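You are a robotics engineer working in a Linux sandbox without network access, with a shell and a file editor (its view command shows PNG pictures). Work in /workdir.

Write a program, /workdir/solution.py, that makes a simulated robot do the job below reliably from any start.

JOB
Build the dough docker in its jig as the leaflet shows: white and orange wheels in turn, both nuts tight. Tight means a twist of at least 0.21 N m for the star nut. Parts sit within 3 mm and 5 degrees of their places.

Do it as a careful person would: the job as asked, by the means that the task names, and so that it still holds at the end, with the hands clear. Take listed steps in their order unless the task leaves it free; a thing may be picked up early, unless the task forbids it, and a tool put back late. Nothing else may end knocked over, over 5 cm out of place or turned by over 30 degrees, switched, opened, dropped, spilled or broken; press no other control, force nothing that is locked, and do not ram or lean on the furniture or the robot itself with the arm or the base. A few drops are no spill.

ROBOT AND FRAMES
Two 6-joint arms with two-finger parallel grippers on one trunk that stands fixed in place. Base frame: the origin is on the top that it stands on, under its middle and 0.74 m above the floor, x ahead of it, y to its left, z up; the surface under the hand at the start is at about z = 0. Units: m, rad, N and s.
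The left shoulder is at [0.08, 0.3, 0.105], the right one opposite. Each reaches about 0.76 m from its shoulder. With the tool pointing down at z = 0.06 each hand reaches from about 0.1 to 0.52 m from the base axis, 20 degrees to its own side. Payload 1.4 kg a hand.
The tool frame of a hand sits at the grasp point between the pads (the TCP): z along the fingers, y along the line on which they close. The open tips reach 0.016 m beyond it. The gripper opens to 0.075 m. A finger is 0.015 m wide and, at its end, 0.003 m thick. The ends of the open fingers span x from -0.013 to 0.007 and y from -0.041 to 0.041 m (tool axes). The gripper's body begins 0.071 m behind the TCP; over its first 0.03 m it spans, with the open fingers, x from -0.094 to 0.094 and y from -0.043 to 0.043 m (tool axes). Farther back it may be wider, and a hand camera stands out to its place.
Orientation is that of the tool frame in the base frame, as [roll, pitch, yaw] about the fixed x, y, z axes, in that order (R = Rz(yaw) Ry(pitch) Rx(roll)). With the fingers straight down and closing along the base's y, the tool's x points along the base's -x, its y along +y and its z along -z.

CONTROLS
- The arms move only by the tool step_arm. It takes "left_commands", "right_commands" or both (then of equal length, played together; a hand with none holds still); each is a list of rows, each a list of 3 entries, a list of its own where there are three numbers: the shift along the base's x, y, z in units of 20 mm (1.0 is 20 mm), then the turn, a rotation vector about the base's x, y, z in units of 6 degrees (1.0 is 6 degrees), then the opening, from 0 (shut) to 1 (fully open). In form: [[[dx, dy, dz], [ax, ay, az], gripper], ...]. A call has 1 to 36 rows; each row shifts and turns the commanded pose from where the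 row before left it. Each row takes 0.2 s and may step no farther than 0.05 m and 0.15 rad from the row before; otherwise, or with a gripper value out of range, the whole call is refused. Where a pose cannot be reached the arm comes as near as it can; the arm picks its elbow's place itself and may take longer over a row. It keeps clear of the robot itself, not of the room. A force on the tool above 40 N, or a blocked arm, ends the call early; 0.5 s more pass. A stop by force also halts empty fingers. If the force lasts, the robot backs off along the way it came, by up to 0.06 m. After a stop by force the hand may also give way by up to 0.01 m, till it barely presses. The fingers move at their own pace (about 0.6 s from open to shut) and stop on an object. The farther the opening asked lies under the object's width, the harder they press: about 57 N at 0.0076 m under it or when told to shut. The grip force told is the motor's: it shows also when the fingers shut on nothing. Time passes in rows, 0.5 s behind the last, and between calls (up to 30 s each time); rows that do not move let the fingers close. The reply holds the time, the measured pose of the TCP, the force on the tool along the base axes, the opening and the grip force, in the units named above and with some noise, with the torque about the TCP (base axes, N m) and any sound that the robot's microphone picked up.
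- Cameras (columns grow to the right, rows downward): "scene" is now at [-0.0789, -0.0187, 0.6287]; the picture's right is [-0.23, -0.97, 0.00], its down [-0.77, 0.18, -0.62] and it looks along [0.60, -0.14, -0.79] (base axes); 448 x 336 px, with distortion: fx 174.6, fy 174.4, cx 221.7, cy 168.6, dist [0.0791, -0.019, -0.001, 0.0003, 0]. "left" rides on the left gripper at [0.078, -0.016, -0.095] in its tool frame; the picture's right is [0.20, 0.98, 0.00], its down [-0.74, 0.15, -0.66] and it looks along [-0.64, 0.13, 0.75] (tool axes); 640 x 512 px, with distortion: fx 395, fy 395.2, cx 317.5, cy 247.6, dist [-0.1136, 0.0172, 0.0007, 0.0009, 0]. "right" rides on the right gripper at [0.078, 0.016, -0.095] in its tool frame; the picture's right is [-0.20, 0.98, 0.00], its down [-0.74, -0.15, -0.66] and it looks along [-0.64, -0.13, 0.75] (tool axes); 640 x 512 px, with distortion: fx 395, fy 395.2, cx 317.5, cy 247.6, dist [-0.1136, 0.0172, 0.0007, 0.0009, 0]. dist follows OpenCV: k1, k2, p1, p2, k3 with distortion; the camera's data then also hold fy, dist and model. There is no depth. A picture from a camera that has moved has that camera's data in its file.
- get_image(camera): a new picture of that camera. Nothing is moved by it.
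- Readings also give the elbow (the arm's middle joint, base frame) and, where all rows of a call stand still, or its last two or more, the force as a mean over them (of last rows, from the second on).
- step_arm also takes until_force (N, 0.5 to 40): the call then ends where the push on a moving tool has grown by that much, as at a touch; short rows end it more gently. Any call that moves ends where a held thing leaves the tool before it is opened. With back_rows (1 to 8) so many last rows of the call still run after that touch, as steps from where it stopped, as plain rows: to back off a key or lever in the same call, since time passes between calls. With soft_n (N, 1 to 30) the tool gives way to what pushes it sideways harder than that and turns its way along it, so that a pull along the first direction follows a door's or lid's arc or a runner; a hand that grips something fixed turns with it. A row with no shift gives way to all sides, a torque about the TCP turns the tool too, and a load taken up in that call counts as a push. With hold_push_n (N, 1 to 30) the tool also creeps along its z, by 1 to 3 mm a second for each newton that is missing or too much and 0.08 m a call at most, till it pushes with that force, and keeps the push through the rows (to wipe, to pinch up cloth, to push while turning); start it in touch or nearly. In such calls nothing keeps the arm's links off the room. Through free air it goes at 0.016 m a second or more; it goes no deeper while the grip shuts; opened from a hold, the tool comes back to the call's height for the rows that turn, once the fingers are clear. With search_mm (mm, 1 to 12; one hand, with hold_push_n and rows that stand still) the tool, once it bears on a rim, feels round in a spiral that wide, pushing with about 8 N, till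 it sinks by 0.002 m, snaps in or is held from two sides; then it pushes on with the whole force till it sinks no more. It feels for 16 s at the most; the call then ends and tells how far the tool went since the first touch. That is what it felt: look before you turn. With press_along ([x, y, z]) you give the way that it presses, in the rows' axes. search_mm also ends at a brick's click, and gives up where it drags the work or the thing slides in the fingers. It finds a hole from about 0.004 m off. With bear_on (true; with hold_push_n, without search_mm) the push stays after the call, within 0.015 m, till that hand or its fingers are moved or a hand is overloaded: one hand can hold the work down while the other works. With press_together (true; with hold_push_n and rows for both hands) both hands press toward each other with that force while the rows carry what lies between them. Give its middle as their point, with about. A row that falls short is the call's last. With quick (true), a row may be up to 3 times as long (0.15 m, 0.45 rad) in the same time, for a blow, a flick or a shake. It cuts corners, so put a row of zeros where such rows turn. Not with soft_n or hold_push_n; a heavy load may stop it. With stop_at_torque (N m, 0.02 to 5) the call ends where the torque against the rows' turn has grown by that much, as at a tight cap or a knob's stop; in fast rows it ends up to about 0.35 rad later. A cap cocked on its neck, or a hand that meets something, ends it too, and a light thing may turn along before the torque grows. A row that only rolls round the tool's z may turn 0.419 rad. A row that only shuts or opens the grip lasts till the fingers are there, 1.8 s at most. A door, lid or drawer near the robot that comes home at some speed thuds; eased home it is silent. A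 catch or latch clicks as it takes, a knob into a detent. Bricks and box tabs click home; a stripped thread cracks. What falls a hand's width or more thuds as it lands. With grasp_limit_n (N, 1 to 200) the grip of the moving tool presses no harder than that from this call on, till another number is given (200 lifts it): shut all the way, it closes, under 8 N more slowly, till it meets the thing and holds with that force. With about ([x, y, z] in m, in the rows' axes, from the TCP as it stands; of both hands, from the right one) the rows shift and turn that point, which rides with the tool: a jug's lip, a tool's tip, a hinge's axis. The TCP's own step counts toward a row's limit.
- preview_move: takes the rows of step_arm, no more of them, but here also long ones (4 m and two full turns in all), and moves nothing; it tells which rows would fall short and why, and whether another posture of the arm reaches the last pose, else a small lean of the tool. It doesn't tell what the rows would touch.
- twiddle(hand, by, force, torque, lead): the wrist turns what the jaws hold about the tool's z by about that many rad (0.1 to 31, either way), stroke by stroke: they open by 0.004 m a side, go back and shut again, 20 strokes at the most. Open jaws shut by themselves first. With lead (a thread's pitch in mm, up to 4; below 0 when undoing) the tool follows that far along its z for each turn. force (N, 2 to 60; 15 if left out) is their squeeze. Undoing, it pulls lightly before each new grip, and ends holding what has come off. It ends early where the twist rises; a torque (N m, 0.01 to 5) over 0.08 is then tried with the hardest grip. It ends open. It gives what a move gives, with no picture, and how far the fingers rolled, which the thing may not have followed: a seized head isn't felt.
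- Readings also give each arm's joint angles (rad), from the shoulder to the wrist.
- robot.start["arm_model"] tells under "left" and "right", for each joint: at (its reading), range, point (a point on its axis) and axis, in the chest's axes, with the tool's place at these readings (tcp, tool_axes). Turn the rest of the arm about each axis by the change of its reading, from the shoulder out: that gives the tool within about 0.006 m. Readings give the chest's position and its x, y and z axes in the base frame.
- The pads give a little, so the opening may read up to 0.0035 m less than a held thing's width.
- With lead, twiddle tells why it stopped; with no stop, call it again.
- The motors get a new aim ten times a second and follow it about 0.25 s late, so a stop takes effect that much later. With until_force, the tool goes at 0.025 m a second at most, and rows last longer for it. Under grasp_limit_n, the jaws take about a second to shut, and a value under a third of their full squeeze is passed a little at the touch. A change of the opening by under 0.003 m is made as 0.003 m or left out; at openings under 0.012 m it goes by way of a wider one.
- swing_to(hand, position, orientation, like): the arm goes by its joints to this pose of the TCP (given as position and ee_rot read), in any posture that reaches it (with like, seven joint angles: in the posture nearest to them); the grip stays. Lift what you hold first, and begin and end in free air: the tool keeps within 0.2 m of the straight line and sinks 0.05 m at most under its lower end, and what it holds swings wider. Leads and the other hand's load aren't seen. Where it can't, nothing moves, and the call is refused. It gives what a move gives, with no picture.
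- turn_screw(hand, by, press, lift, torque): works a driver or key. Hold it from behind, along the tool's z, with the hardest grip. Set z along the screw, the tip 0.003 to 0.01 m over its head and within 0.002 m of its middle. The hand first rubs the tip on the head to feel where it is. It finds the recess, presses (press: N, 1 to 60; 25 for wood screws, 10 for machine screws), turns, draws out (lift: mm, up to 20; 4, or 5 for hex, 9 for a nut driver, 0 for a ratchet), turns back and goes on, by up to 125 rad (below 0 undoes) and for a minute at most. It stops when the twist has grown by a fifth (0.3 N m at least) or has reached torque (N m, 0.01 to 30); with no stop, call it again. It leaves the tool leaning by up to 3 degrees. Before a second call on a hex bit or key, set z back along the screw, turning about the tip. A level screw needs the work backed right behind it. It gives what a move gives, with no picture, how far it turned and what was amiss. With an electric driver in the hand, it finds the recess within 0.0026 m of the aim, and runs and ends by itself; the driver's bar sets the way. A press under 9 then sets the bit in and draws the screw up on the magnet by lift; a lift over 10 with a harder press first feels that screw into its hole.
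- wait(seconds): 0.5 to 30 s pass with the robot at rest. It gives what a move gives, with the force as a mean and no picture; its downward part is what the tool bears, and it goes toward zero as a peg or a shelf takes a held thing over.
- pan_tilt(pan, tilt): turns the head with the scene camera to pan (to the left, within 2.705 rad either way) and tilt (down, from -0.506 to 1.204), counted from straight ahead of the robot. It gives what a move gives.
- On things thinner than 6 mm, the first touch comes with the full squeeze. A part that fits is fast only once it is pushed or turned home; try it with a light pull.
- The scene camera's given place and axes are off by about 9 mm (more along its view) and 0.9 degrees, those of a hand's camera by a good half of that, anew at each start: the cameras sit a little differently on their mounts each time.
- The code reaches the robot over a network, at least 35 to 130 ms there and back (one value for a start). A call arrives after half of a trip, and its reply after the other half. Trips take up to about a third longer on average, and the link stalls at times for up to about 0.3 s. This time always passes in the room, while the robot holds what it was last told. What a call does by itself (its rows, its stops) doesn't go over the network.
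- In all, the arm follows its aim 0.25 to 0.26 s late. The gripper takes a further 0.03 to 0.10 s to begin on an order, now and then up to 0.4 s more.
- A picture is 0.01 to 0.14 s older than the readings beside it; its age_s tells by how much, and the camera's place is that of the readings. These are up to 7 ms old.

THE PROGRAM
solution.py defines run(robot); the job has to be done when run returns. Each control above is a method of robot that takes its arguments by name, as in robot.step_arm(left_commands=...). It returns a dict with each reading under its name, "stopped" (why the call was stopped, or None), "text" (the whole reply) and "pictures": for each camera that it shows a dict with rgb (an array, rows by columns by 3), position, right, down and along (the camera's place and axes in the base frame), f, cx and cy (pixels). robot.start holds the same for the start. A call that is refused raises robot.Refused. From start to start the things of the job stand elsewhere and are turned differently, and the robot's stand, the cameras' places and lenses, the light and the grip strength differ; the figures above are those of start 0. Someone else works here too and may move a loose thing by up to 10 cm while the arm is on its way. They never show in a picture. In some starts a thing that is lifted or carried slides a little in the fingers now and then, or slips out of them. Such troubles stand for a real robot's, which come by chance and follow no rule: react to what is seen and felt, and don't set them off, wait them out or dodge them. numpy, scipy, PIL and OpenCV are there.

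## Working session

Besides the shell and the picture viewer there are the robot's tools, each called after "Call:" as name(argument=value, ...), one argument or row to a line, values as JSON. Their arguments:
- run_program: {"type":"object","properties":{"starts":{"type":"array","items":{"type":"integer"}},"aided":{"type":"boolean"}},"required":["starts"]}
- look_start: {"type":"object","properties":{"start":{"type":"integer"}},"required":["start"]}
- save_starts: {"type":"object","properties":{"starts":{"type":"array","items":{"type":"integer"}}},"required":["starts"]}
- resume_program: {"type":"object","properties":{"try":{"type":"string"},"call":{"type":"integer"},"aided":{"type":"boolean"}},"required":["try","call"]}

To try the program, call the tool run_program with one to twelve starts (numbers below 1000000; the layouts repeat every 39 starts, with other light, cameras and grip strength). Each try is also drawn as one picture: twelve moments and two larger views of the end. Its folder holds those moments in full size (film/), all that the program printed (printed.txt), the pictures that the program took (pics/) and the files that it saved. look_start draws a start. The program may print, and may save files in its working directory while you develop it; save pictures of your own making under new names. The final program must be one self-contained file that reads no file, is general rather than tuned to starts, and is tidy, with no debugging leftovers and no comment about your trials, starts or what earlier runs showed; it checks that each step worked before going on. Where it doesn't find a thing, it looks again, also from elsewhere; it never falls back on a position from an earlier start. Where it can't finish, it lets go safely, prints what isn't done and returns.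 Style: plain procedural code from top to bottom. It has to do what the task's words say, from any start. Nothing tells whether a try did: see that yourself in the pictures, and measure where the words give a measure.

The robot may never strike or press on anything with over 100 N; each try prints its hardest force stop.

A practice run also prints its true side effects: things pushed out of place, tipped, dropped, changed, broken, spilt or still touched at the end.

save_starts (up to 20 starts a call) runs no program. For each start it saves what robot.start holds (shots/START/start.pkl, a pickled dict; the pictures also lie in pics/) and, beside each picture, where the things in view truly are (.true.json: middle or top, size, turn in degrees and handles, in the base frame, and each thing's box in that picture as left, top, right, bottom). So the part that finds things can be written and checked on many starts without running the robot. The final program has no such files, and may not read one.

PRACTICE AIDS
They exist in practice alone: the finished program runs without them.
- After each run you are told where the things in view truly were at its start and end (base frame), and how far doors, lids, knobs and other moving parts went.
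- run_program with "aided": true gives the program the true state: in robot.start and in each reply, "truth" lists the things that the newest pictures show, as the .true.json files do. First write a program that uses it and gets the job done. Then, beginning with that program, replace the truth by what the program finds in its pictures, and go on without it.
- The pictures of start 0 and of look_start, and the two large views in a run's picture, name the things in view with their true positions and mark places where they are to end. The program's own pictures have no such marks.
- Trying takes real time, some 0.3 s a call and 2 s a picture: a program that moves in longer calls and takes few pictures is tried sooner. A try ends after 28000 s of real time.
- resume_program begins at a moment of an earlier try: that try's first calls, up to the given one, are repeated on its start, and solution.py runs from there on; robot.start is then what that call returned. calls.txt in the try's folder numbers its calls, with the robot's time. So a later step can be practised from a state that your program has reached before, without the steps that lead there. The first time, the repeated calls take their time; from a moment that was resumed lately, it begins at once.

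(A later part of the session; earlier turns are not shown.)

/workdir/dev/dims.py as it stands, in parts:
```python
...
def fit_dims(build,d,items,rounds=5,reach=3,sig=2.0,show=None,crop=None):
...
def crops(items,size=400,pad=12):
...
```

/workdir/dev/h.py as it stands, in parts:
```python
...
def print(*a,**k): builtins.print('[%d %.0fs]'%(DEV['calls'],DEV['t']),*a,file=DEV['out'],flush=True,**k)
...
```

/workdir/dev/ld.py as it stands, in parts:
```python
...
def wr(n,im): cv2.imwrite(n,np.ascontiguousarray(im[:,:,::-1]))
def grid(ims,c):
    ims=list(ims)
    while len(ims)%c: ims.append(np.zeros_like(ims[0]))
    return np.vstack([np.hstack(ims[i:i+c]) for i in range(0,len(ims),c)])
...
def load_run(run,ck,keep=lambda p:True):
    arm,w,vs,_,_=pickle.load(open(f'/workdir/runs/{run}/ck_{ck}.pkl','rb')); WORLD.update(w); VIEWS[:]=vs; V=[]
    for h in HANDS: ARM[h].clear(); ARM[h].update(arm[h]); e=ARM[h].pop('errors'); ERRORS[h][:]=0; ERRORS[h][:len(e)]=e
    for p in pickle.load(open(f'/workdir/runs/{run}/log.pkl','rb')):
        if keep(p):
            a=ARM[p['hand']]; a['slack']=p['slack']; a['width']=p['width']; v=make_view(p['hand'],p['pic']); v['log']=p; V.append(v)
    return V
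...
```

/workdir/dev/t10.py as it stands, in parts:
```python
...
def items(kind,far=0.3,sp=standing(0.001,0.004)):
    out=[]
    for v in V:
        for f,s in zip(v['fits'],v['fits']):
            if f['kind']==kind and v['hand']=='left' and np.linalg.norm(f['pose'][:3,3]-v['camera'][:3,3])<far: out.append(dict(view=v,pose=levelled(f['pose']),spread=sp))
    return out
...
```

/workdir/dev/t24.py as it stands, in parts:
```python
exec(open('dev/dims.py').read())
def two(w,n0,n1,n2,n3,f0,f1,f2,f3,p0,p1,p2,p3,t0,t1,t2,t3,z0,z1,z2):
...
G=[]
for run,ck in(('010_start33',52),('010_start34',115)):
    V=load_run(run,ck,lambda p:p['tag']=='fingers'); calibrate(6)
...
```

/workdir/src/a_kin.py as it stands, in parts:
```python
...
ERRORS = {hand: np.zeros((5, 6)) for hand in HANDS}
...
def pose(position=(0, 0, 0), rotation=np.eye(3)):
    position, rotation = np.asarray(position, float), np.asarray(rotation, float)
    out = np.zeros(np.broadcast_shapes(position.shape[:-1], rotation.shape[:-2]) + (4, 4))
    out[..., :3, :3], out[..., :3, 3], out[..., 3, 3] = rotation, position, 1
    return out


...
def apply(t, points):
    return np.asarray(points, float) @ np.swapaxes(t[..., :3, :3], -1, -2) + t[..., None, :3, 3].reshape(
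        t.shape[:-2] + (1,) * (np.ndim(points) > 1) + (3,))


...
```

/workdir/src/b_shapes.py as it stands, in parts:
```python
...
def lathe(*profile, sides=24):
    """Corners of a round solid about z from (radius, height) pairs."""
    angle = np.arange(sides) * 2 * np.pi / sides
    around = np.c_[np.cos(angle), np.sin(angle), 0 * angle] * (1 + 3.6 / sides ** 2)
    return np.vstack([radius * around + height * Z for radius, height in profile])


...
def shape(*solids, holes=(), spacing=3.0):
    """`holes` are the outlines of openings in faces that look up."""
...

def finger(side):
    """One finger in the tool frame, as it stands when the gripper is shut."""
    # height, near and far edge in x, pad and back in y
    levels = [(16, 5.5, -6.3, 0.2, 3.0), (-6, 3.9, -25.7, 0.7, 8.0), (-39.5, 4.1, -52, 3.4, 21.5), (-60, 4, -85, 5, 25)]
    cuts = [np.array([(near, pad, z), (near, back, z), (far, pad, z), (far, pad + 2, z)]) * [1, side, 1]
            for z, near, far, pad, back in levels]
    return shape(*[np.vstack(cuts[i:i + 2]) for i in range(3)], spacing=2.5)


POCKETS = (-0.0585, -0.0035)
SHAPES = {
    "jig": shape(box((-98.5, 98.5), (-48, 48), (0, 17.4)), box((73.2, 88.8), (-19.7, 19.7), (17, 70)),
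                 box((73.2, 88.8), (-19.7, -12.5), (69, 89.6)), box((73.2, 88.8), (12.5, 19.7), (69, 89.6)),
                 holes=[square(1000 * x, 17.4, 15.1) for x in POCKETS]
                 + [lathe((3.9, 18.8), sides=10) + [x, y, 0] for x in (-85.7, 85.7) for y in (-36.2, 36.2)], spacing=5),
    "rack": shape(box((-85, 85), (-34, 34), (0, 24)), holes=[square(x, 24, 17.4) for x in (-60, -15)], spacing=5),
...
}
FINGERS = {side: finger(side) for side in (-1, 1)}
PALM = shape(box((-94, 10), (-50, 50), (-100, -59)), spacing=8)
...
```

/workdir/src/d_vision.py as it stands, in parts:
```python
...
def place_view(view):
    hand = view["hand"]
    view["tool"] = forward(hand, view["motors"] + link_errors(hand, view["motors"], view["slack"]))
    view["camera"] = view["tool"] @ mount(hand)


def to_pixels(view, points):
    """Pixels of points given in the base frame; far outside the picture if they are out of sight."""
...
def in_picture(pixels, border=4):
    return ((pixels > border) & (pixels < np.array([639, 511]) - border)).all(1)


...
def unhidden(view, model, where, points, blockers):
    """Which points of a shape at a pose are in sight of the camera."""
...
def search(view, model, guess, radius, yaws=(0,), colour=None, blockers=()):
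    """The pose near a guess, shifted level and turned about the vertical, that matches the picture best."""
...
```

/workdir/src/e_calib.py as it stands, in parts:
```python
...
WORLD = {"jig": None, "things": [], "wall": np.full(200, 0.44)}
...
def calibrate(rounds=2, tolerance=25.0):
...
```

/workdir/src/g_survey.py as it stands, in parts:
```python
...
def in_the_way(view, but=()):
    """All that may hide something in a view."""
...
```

View /workdir/dev/m.png

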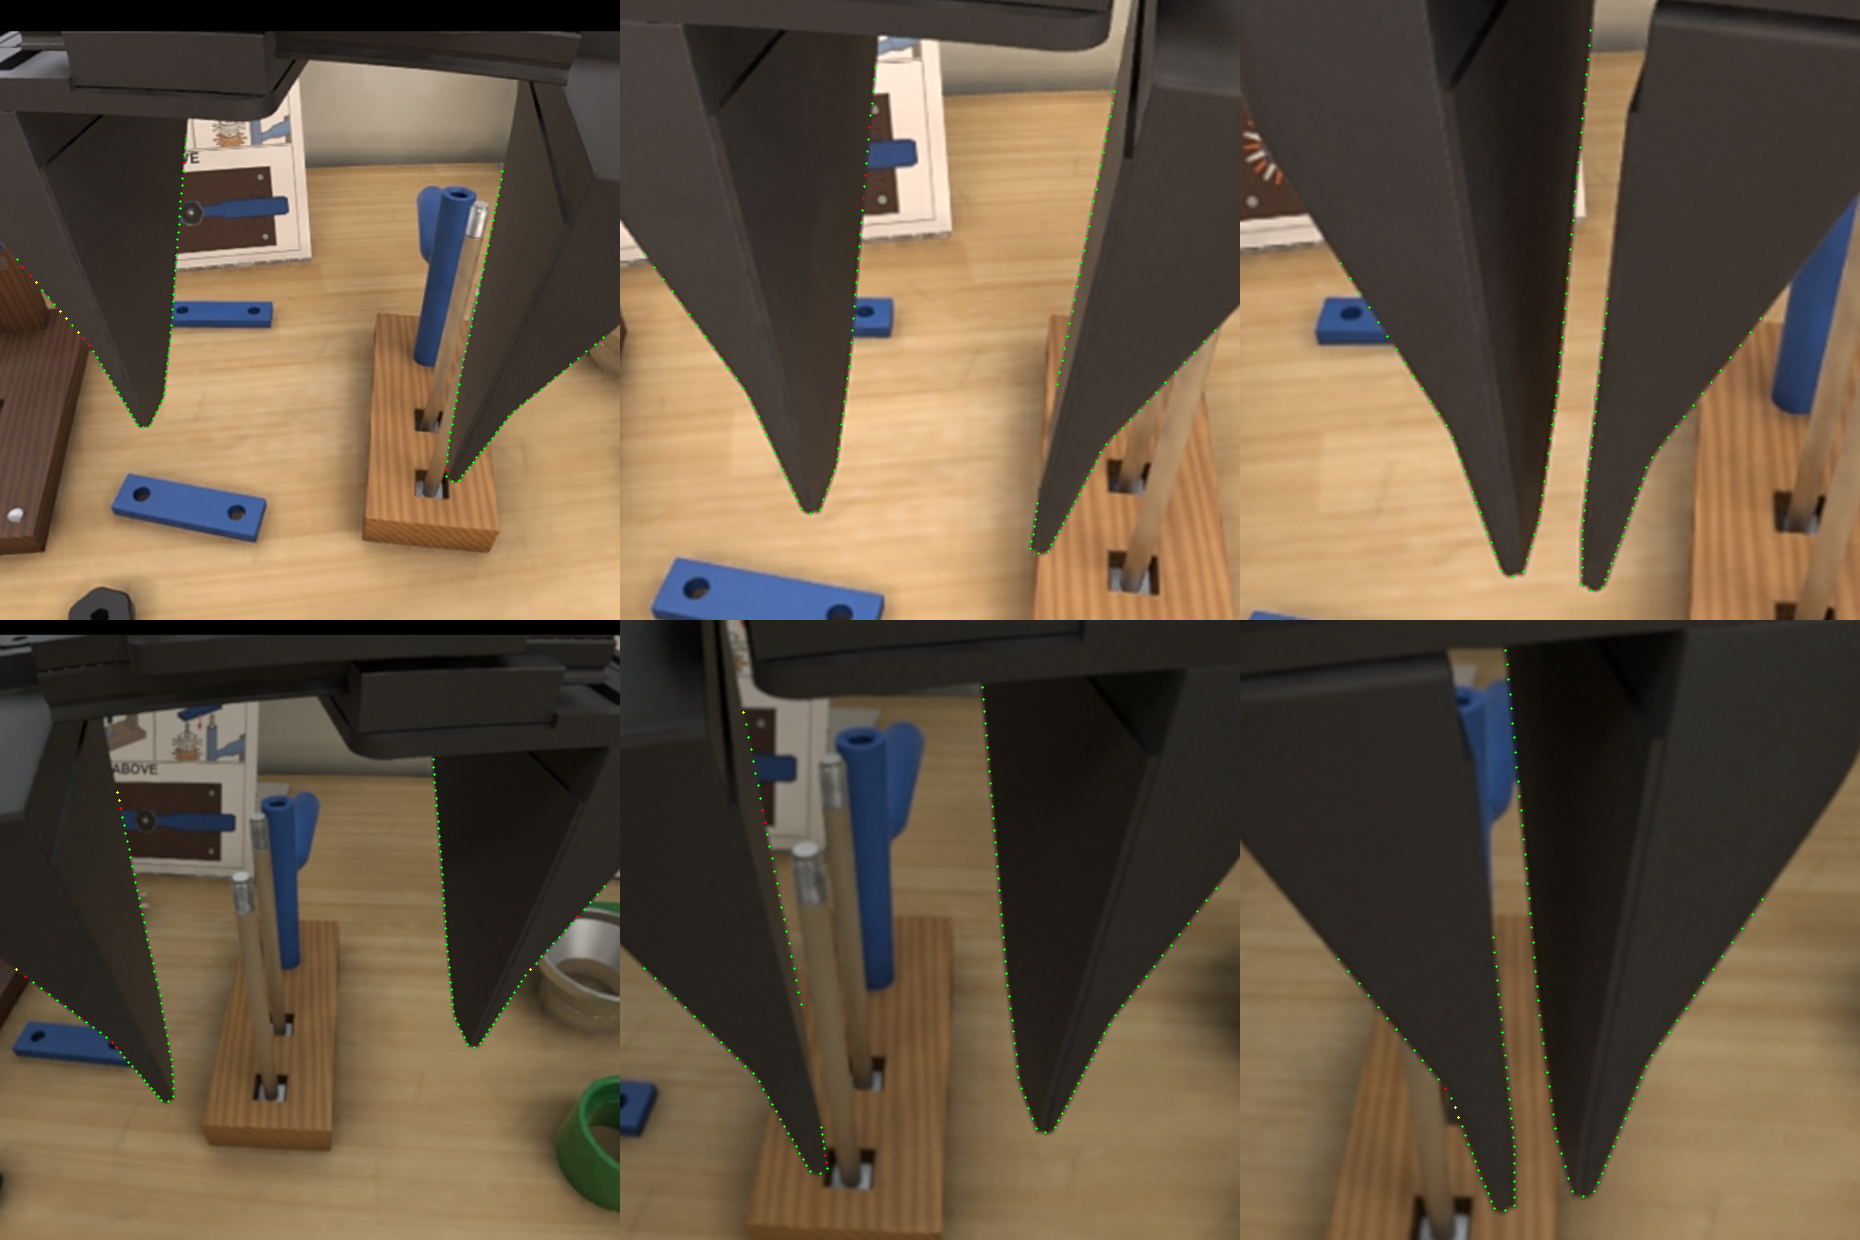

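```bash
cd /workdir && python3 - <<'E'
s=open('src/b_shapes.py').read()
a=s.index('def finger(side)'); b=s.index('POCKETS =')
s=s[:a]+'''def finger_slabs(side, width):
    """One finger in the tool frame, from its tip up."""
    # z, far edge in x, pad and back in y
    levels = [(14.75, -5.2, 0.13, 2.8), (1.1, -17.5, 0.12, 5.3), (-12.4, -29.8, 0.96, 7.6), (-36, -51, 2.36, 17.4),
              (-60, -85, 5, 25)]
    cuts = [(np.array([(5.7, pad, z), (5.7, back, z), (far, pad, z), (far, pad + 2.8, z)]) + width / 2 * Y) * [1, side, 1]
            for z, far, pad, back in levels]
    return [np.vstack(pair) for pair in zip(cuts, cuts[1:])]


'''+s[b:]
s=s.replace("FINGERS = {side: finger(side) for side in (-1, 1)}","FINGERS = {side: shape(*finger_slabs(side, 0)) for side in (-1, 1)}\nOPEN_JAWS = shape(*finger_slabs(-1, 75)[:3], *finger_slabs(1, 75)[:3], spacing=2)")
open('src/b_shapes.py','w').write(s)
E
cat > dev/t25.py <<'E'
exec(open('dev/dims.py').read())
ims=[]
for run,ck in(('010_start33',52),('010_start34',115)):
    V=load_run(run,ck); calibrate(6); C=[]
    for v in V:
        place_view(v)
        for k in WORLD['things']:
            if k['kind']=='bolt':
                p=apply(k['pose'],[[0,0,.143]]); u=to_pixels(v,p); d=np.linalg.norm(p-v['camera'][:3,3])
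                if in_picture(u,30)[0] and unhidden(v,SHAPES['nut'],pose([9,9,9]),p-9,in_the_way(v,[t for t in WORLD['things'] if t['kind']=='bolt']))[0]: C.append((d,v,u[0],k))
    C.sort(key=lambda c:c[0])
    for d,v,u,k in C[:10]:
        s=360/(0.05/d*395); M=np.array([[-s,0,180+s*u[0]],[0,-s,180+s*u[1]]]); im=cv2.warpAffine(v['log']['pic']['rgb'],M,(360,360),flags=cv2.INTER_CUBIC)
        for z in(.15,.14,.13): cv2.circle(im,tuple((M@[*to_pixels(v,apply(k['pose'],[[0,0,z]]))[0],1]).round().astype(int)),2,(255,0,0),-1)
        cv2.putText(im,'%.0f'%(d*1000),(5,20),0,.6,(0,255,0)); ims.append(im)
wr('dev/m.png',grid(ims,5))
E
python3 dev/t25.py
```

```text
(no output)
```

View /workdir/dev/m.png

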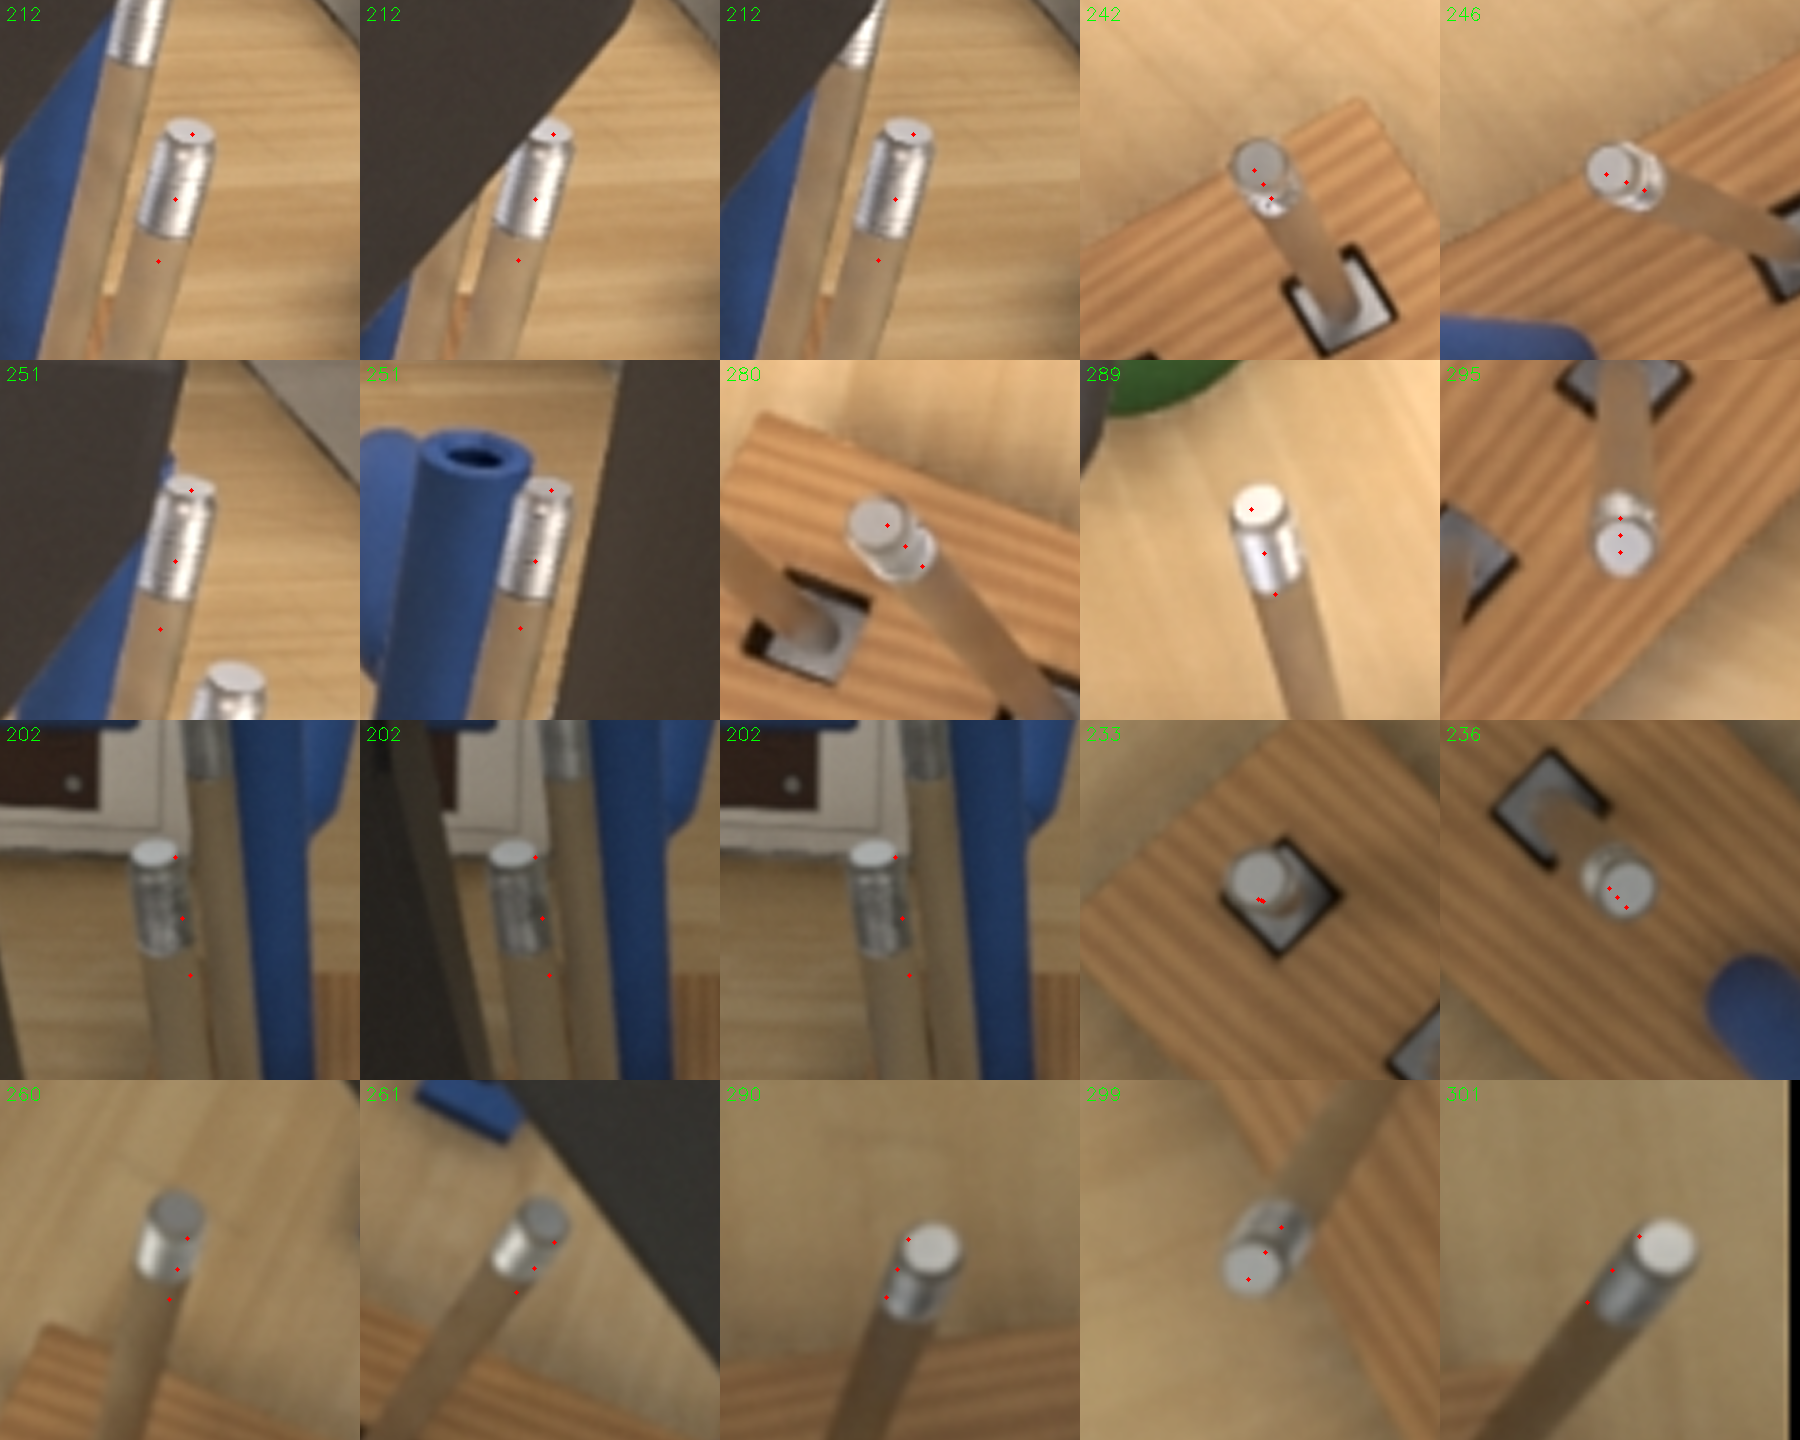

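```bash
cd /workdir && cat > dev/t26.py <<'E'
exec(open('dev/dims.py').read())
def tip(r,zt,rt,zc): return shape(lathe((r,zt),(r,zc),(rt,150),sides=16),holes=[lathe((rt,150),sides=16)],spacing=1.5)
d=dict(r=4,zt=135.5,rt=3.1,zc=149); items=[]; m=tip(**d)
for run,ck in(('010_start33',52),('010_start34',115)):
    V=load_run(run,ck); calibrate(6); C=[]
    for v in V:
        place_view(v)
        for k in WORLD['things']:
            if k['kind']=='bolt':
                p=apply(k['pose'],[[0,0,.143]]); u=to_pixels(v,p); dd=np.linalg.norm(p-v['camera'][:3,3]); b=in_the_way(v,[k])
                if dd<.3 and in_picture(u,30)[0] and unhidden(v,m,k['pose'],m['skin'],b).mean()>.3:
                    P=search(v,m,k['pose'],0.008,[0],None,b)
                    if P is not None: items.append(dict(view=v,pose=P,spread=np.array([.003,.003,.002,.002,.002,.001]),block=b,k=k))
fit_dims(tip,d,items,6,2)
for I in items: print(I['view']['hand'],I['k']['pose'][:2,3]*1000,apply(I['pose'],[0,0,.15])*1000,'%.2f'%I['fit']['score'])
wr('dev/m.png',grid(crops(items[:20],300,8),5))
E
python3 dev/t26.py
```

```text
20 score 0.74 {'r': '3.60±0.04', 'zt': '135.18±0.14', 'rt': '2.98±0.02', 'zc': '143.80±0.78'}
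left [282.04 175.27] [281.02 174.43 157.27] 0.83
left [282.04 175.27] [281.21 175.61 158.13] 0.65
left [325.83 164.9 ] [325.13 164.65 157.82] 0.83
left [282.04 175.27] [281.41 175.3  158.22] 0.92
left [325.83 164.9 ] [324.43 164.82 158.35] 0.72
left [325.83 164.9 ] [330.12 163.98 157.41] 0.95
left [282.04 175.27] [283.72 175.87 157.93] 0.75
left [282.04 175.27] [283.65 175.29 157.63] 0.76
left [282.04 175.27] [283.52 175.07 157.62] 0.68
left [325.83 164.9 ] [329.18 164.4  158.08] 0.87
right [ 287.7  -216.59] [ 285.11 -213.73  158.28] 0.52
right [ 332.68 -215.24] [ 330.84 -212.1   158.15] 0.69
right [ 287.7  -216.59] [ 285.89 -215.16  158.08] 0.72
right [ 332.68 -215.24] [ 331.27 -213.76  157.97] 0.78
right [ 287.7  -216.59] [ 286.74 -215.83  157.68] 0.63
right [ 332.68 -215.24] [ 330.22 -213.68  158.07] 0.77
right [ 287.7  -216.59] [ 287.5  -213.69  158.65] 0.75
right [ 332.68 -215.24] [ 334.75 -212.11  158.1 ] 0.53
right [ 287.7  -216.59] [ 287.96 -213.79  158.47] 0.76
right [ 287.7  -216.59] [ 287.57 -213.66  158.51] 0.72
```

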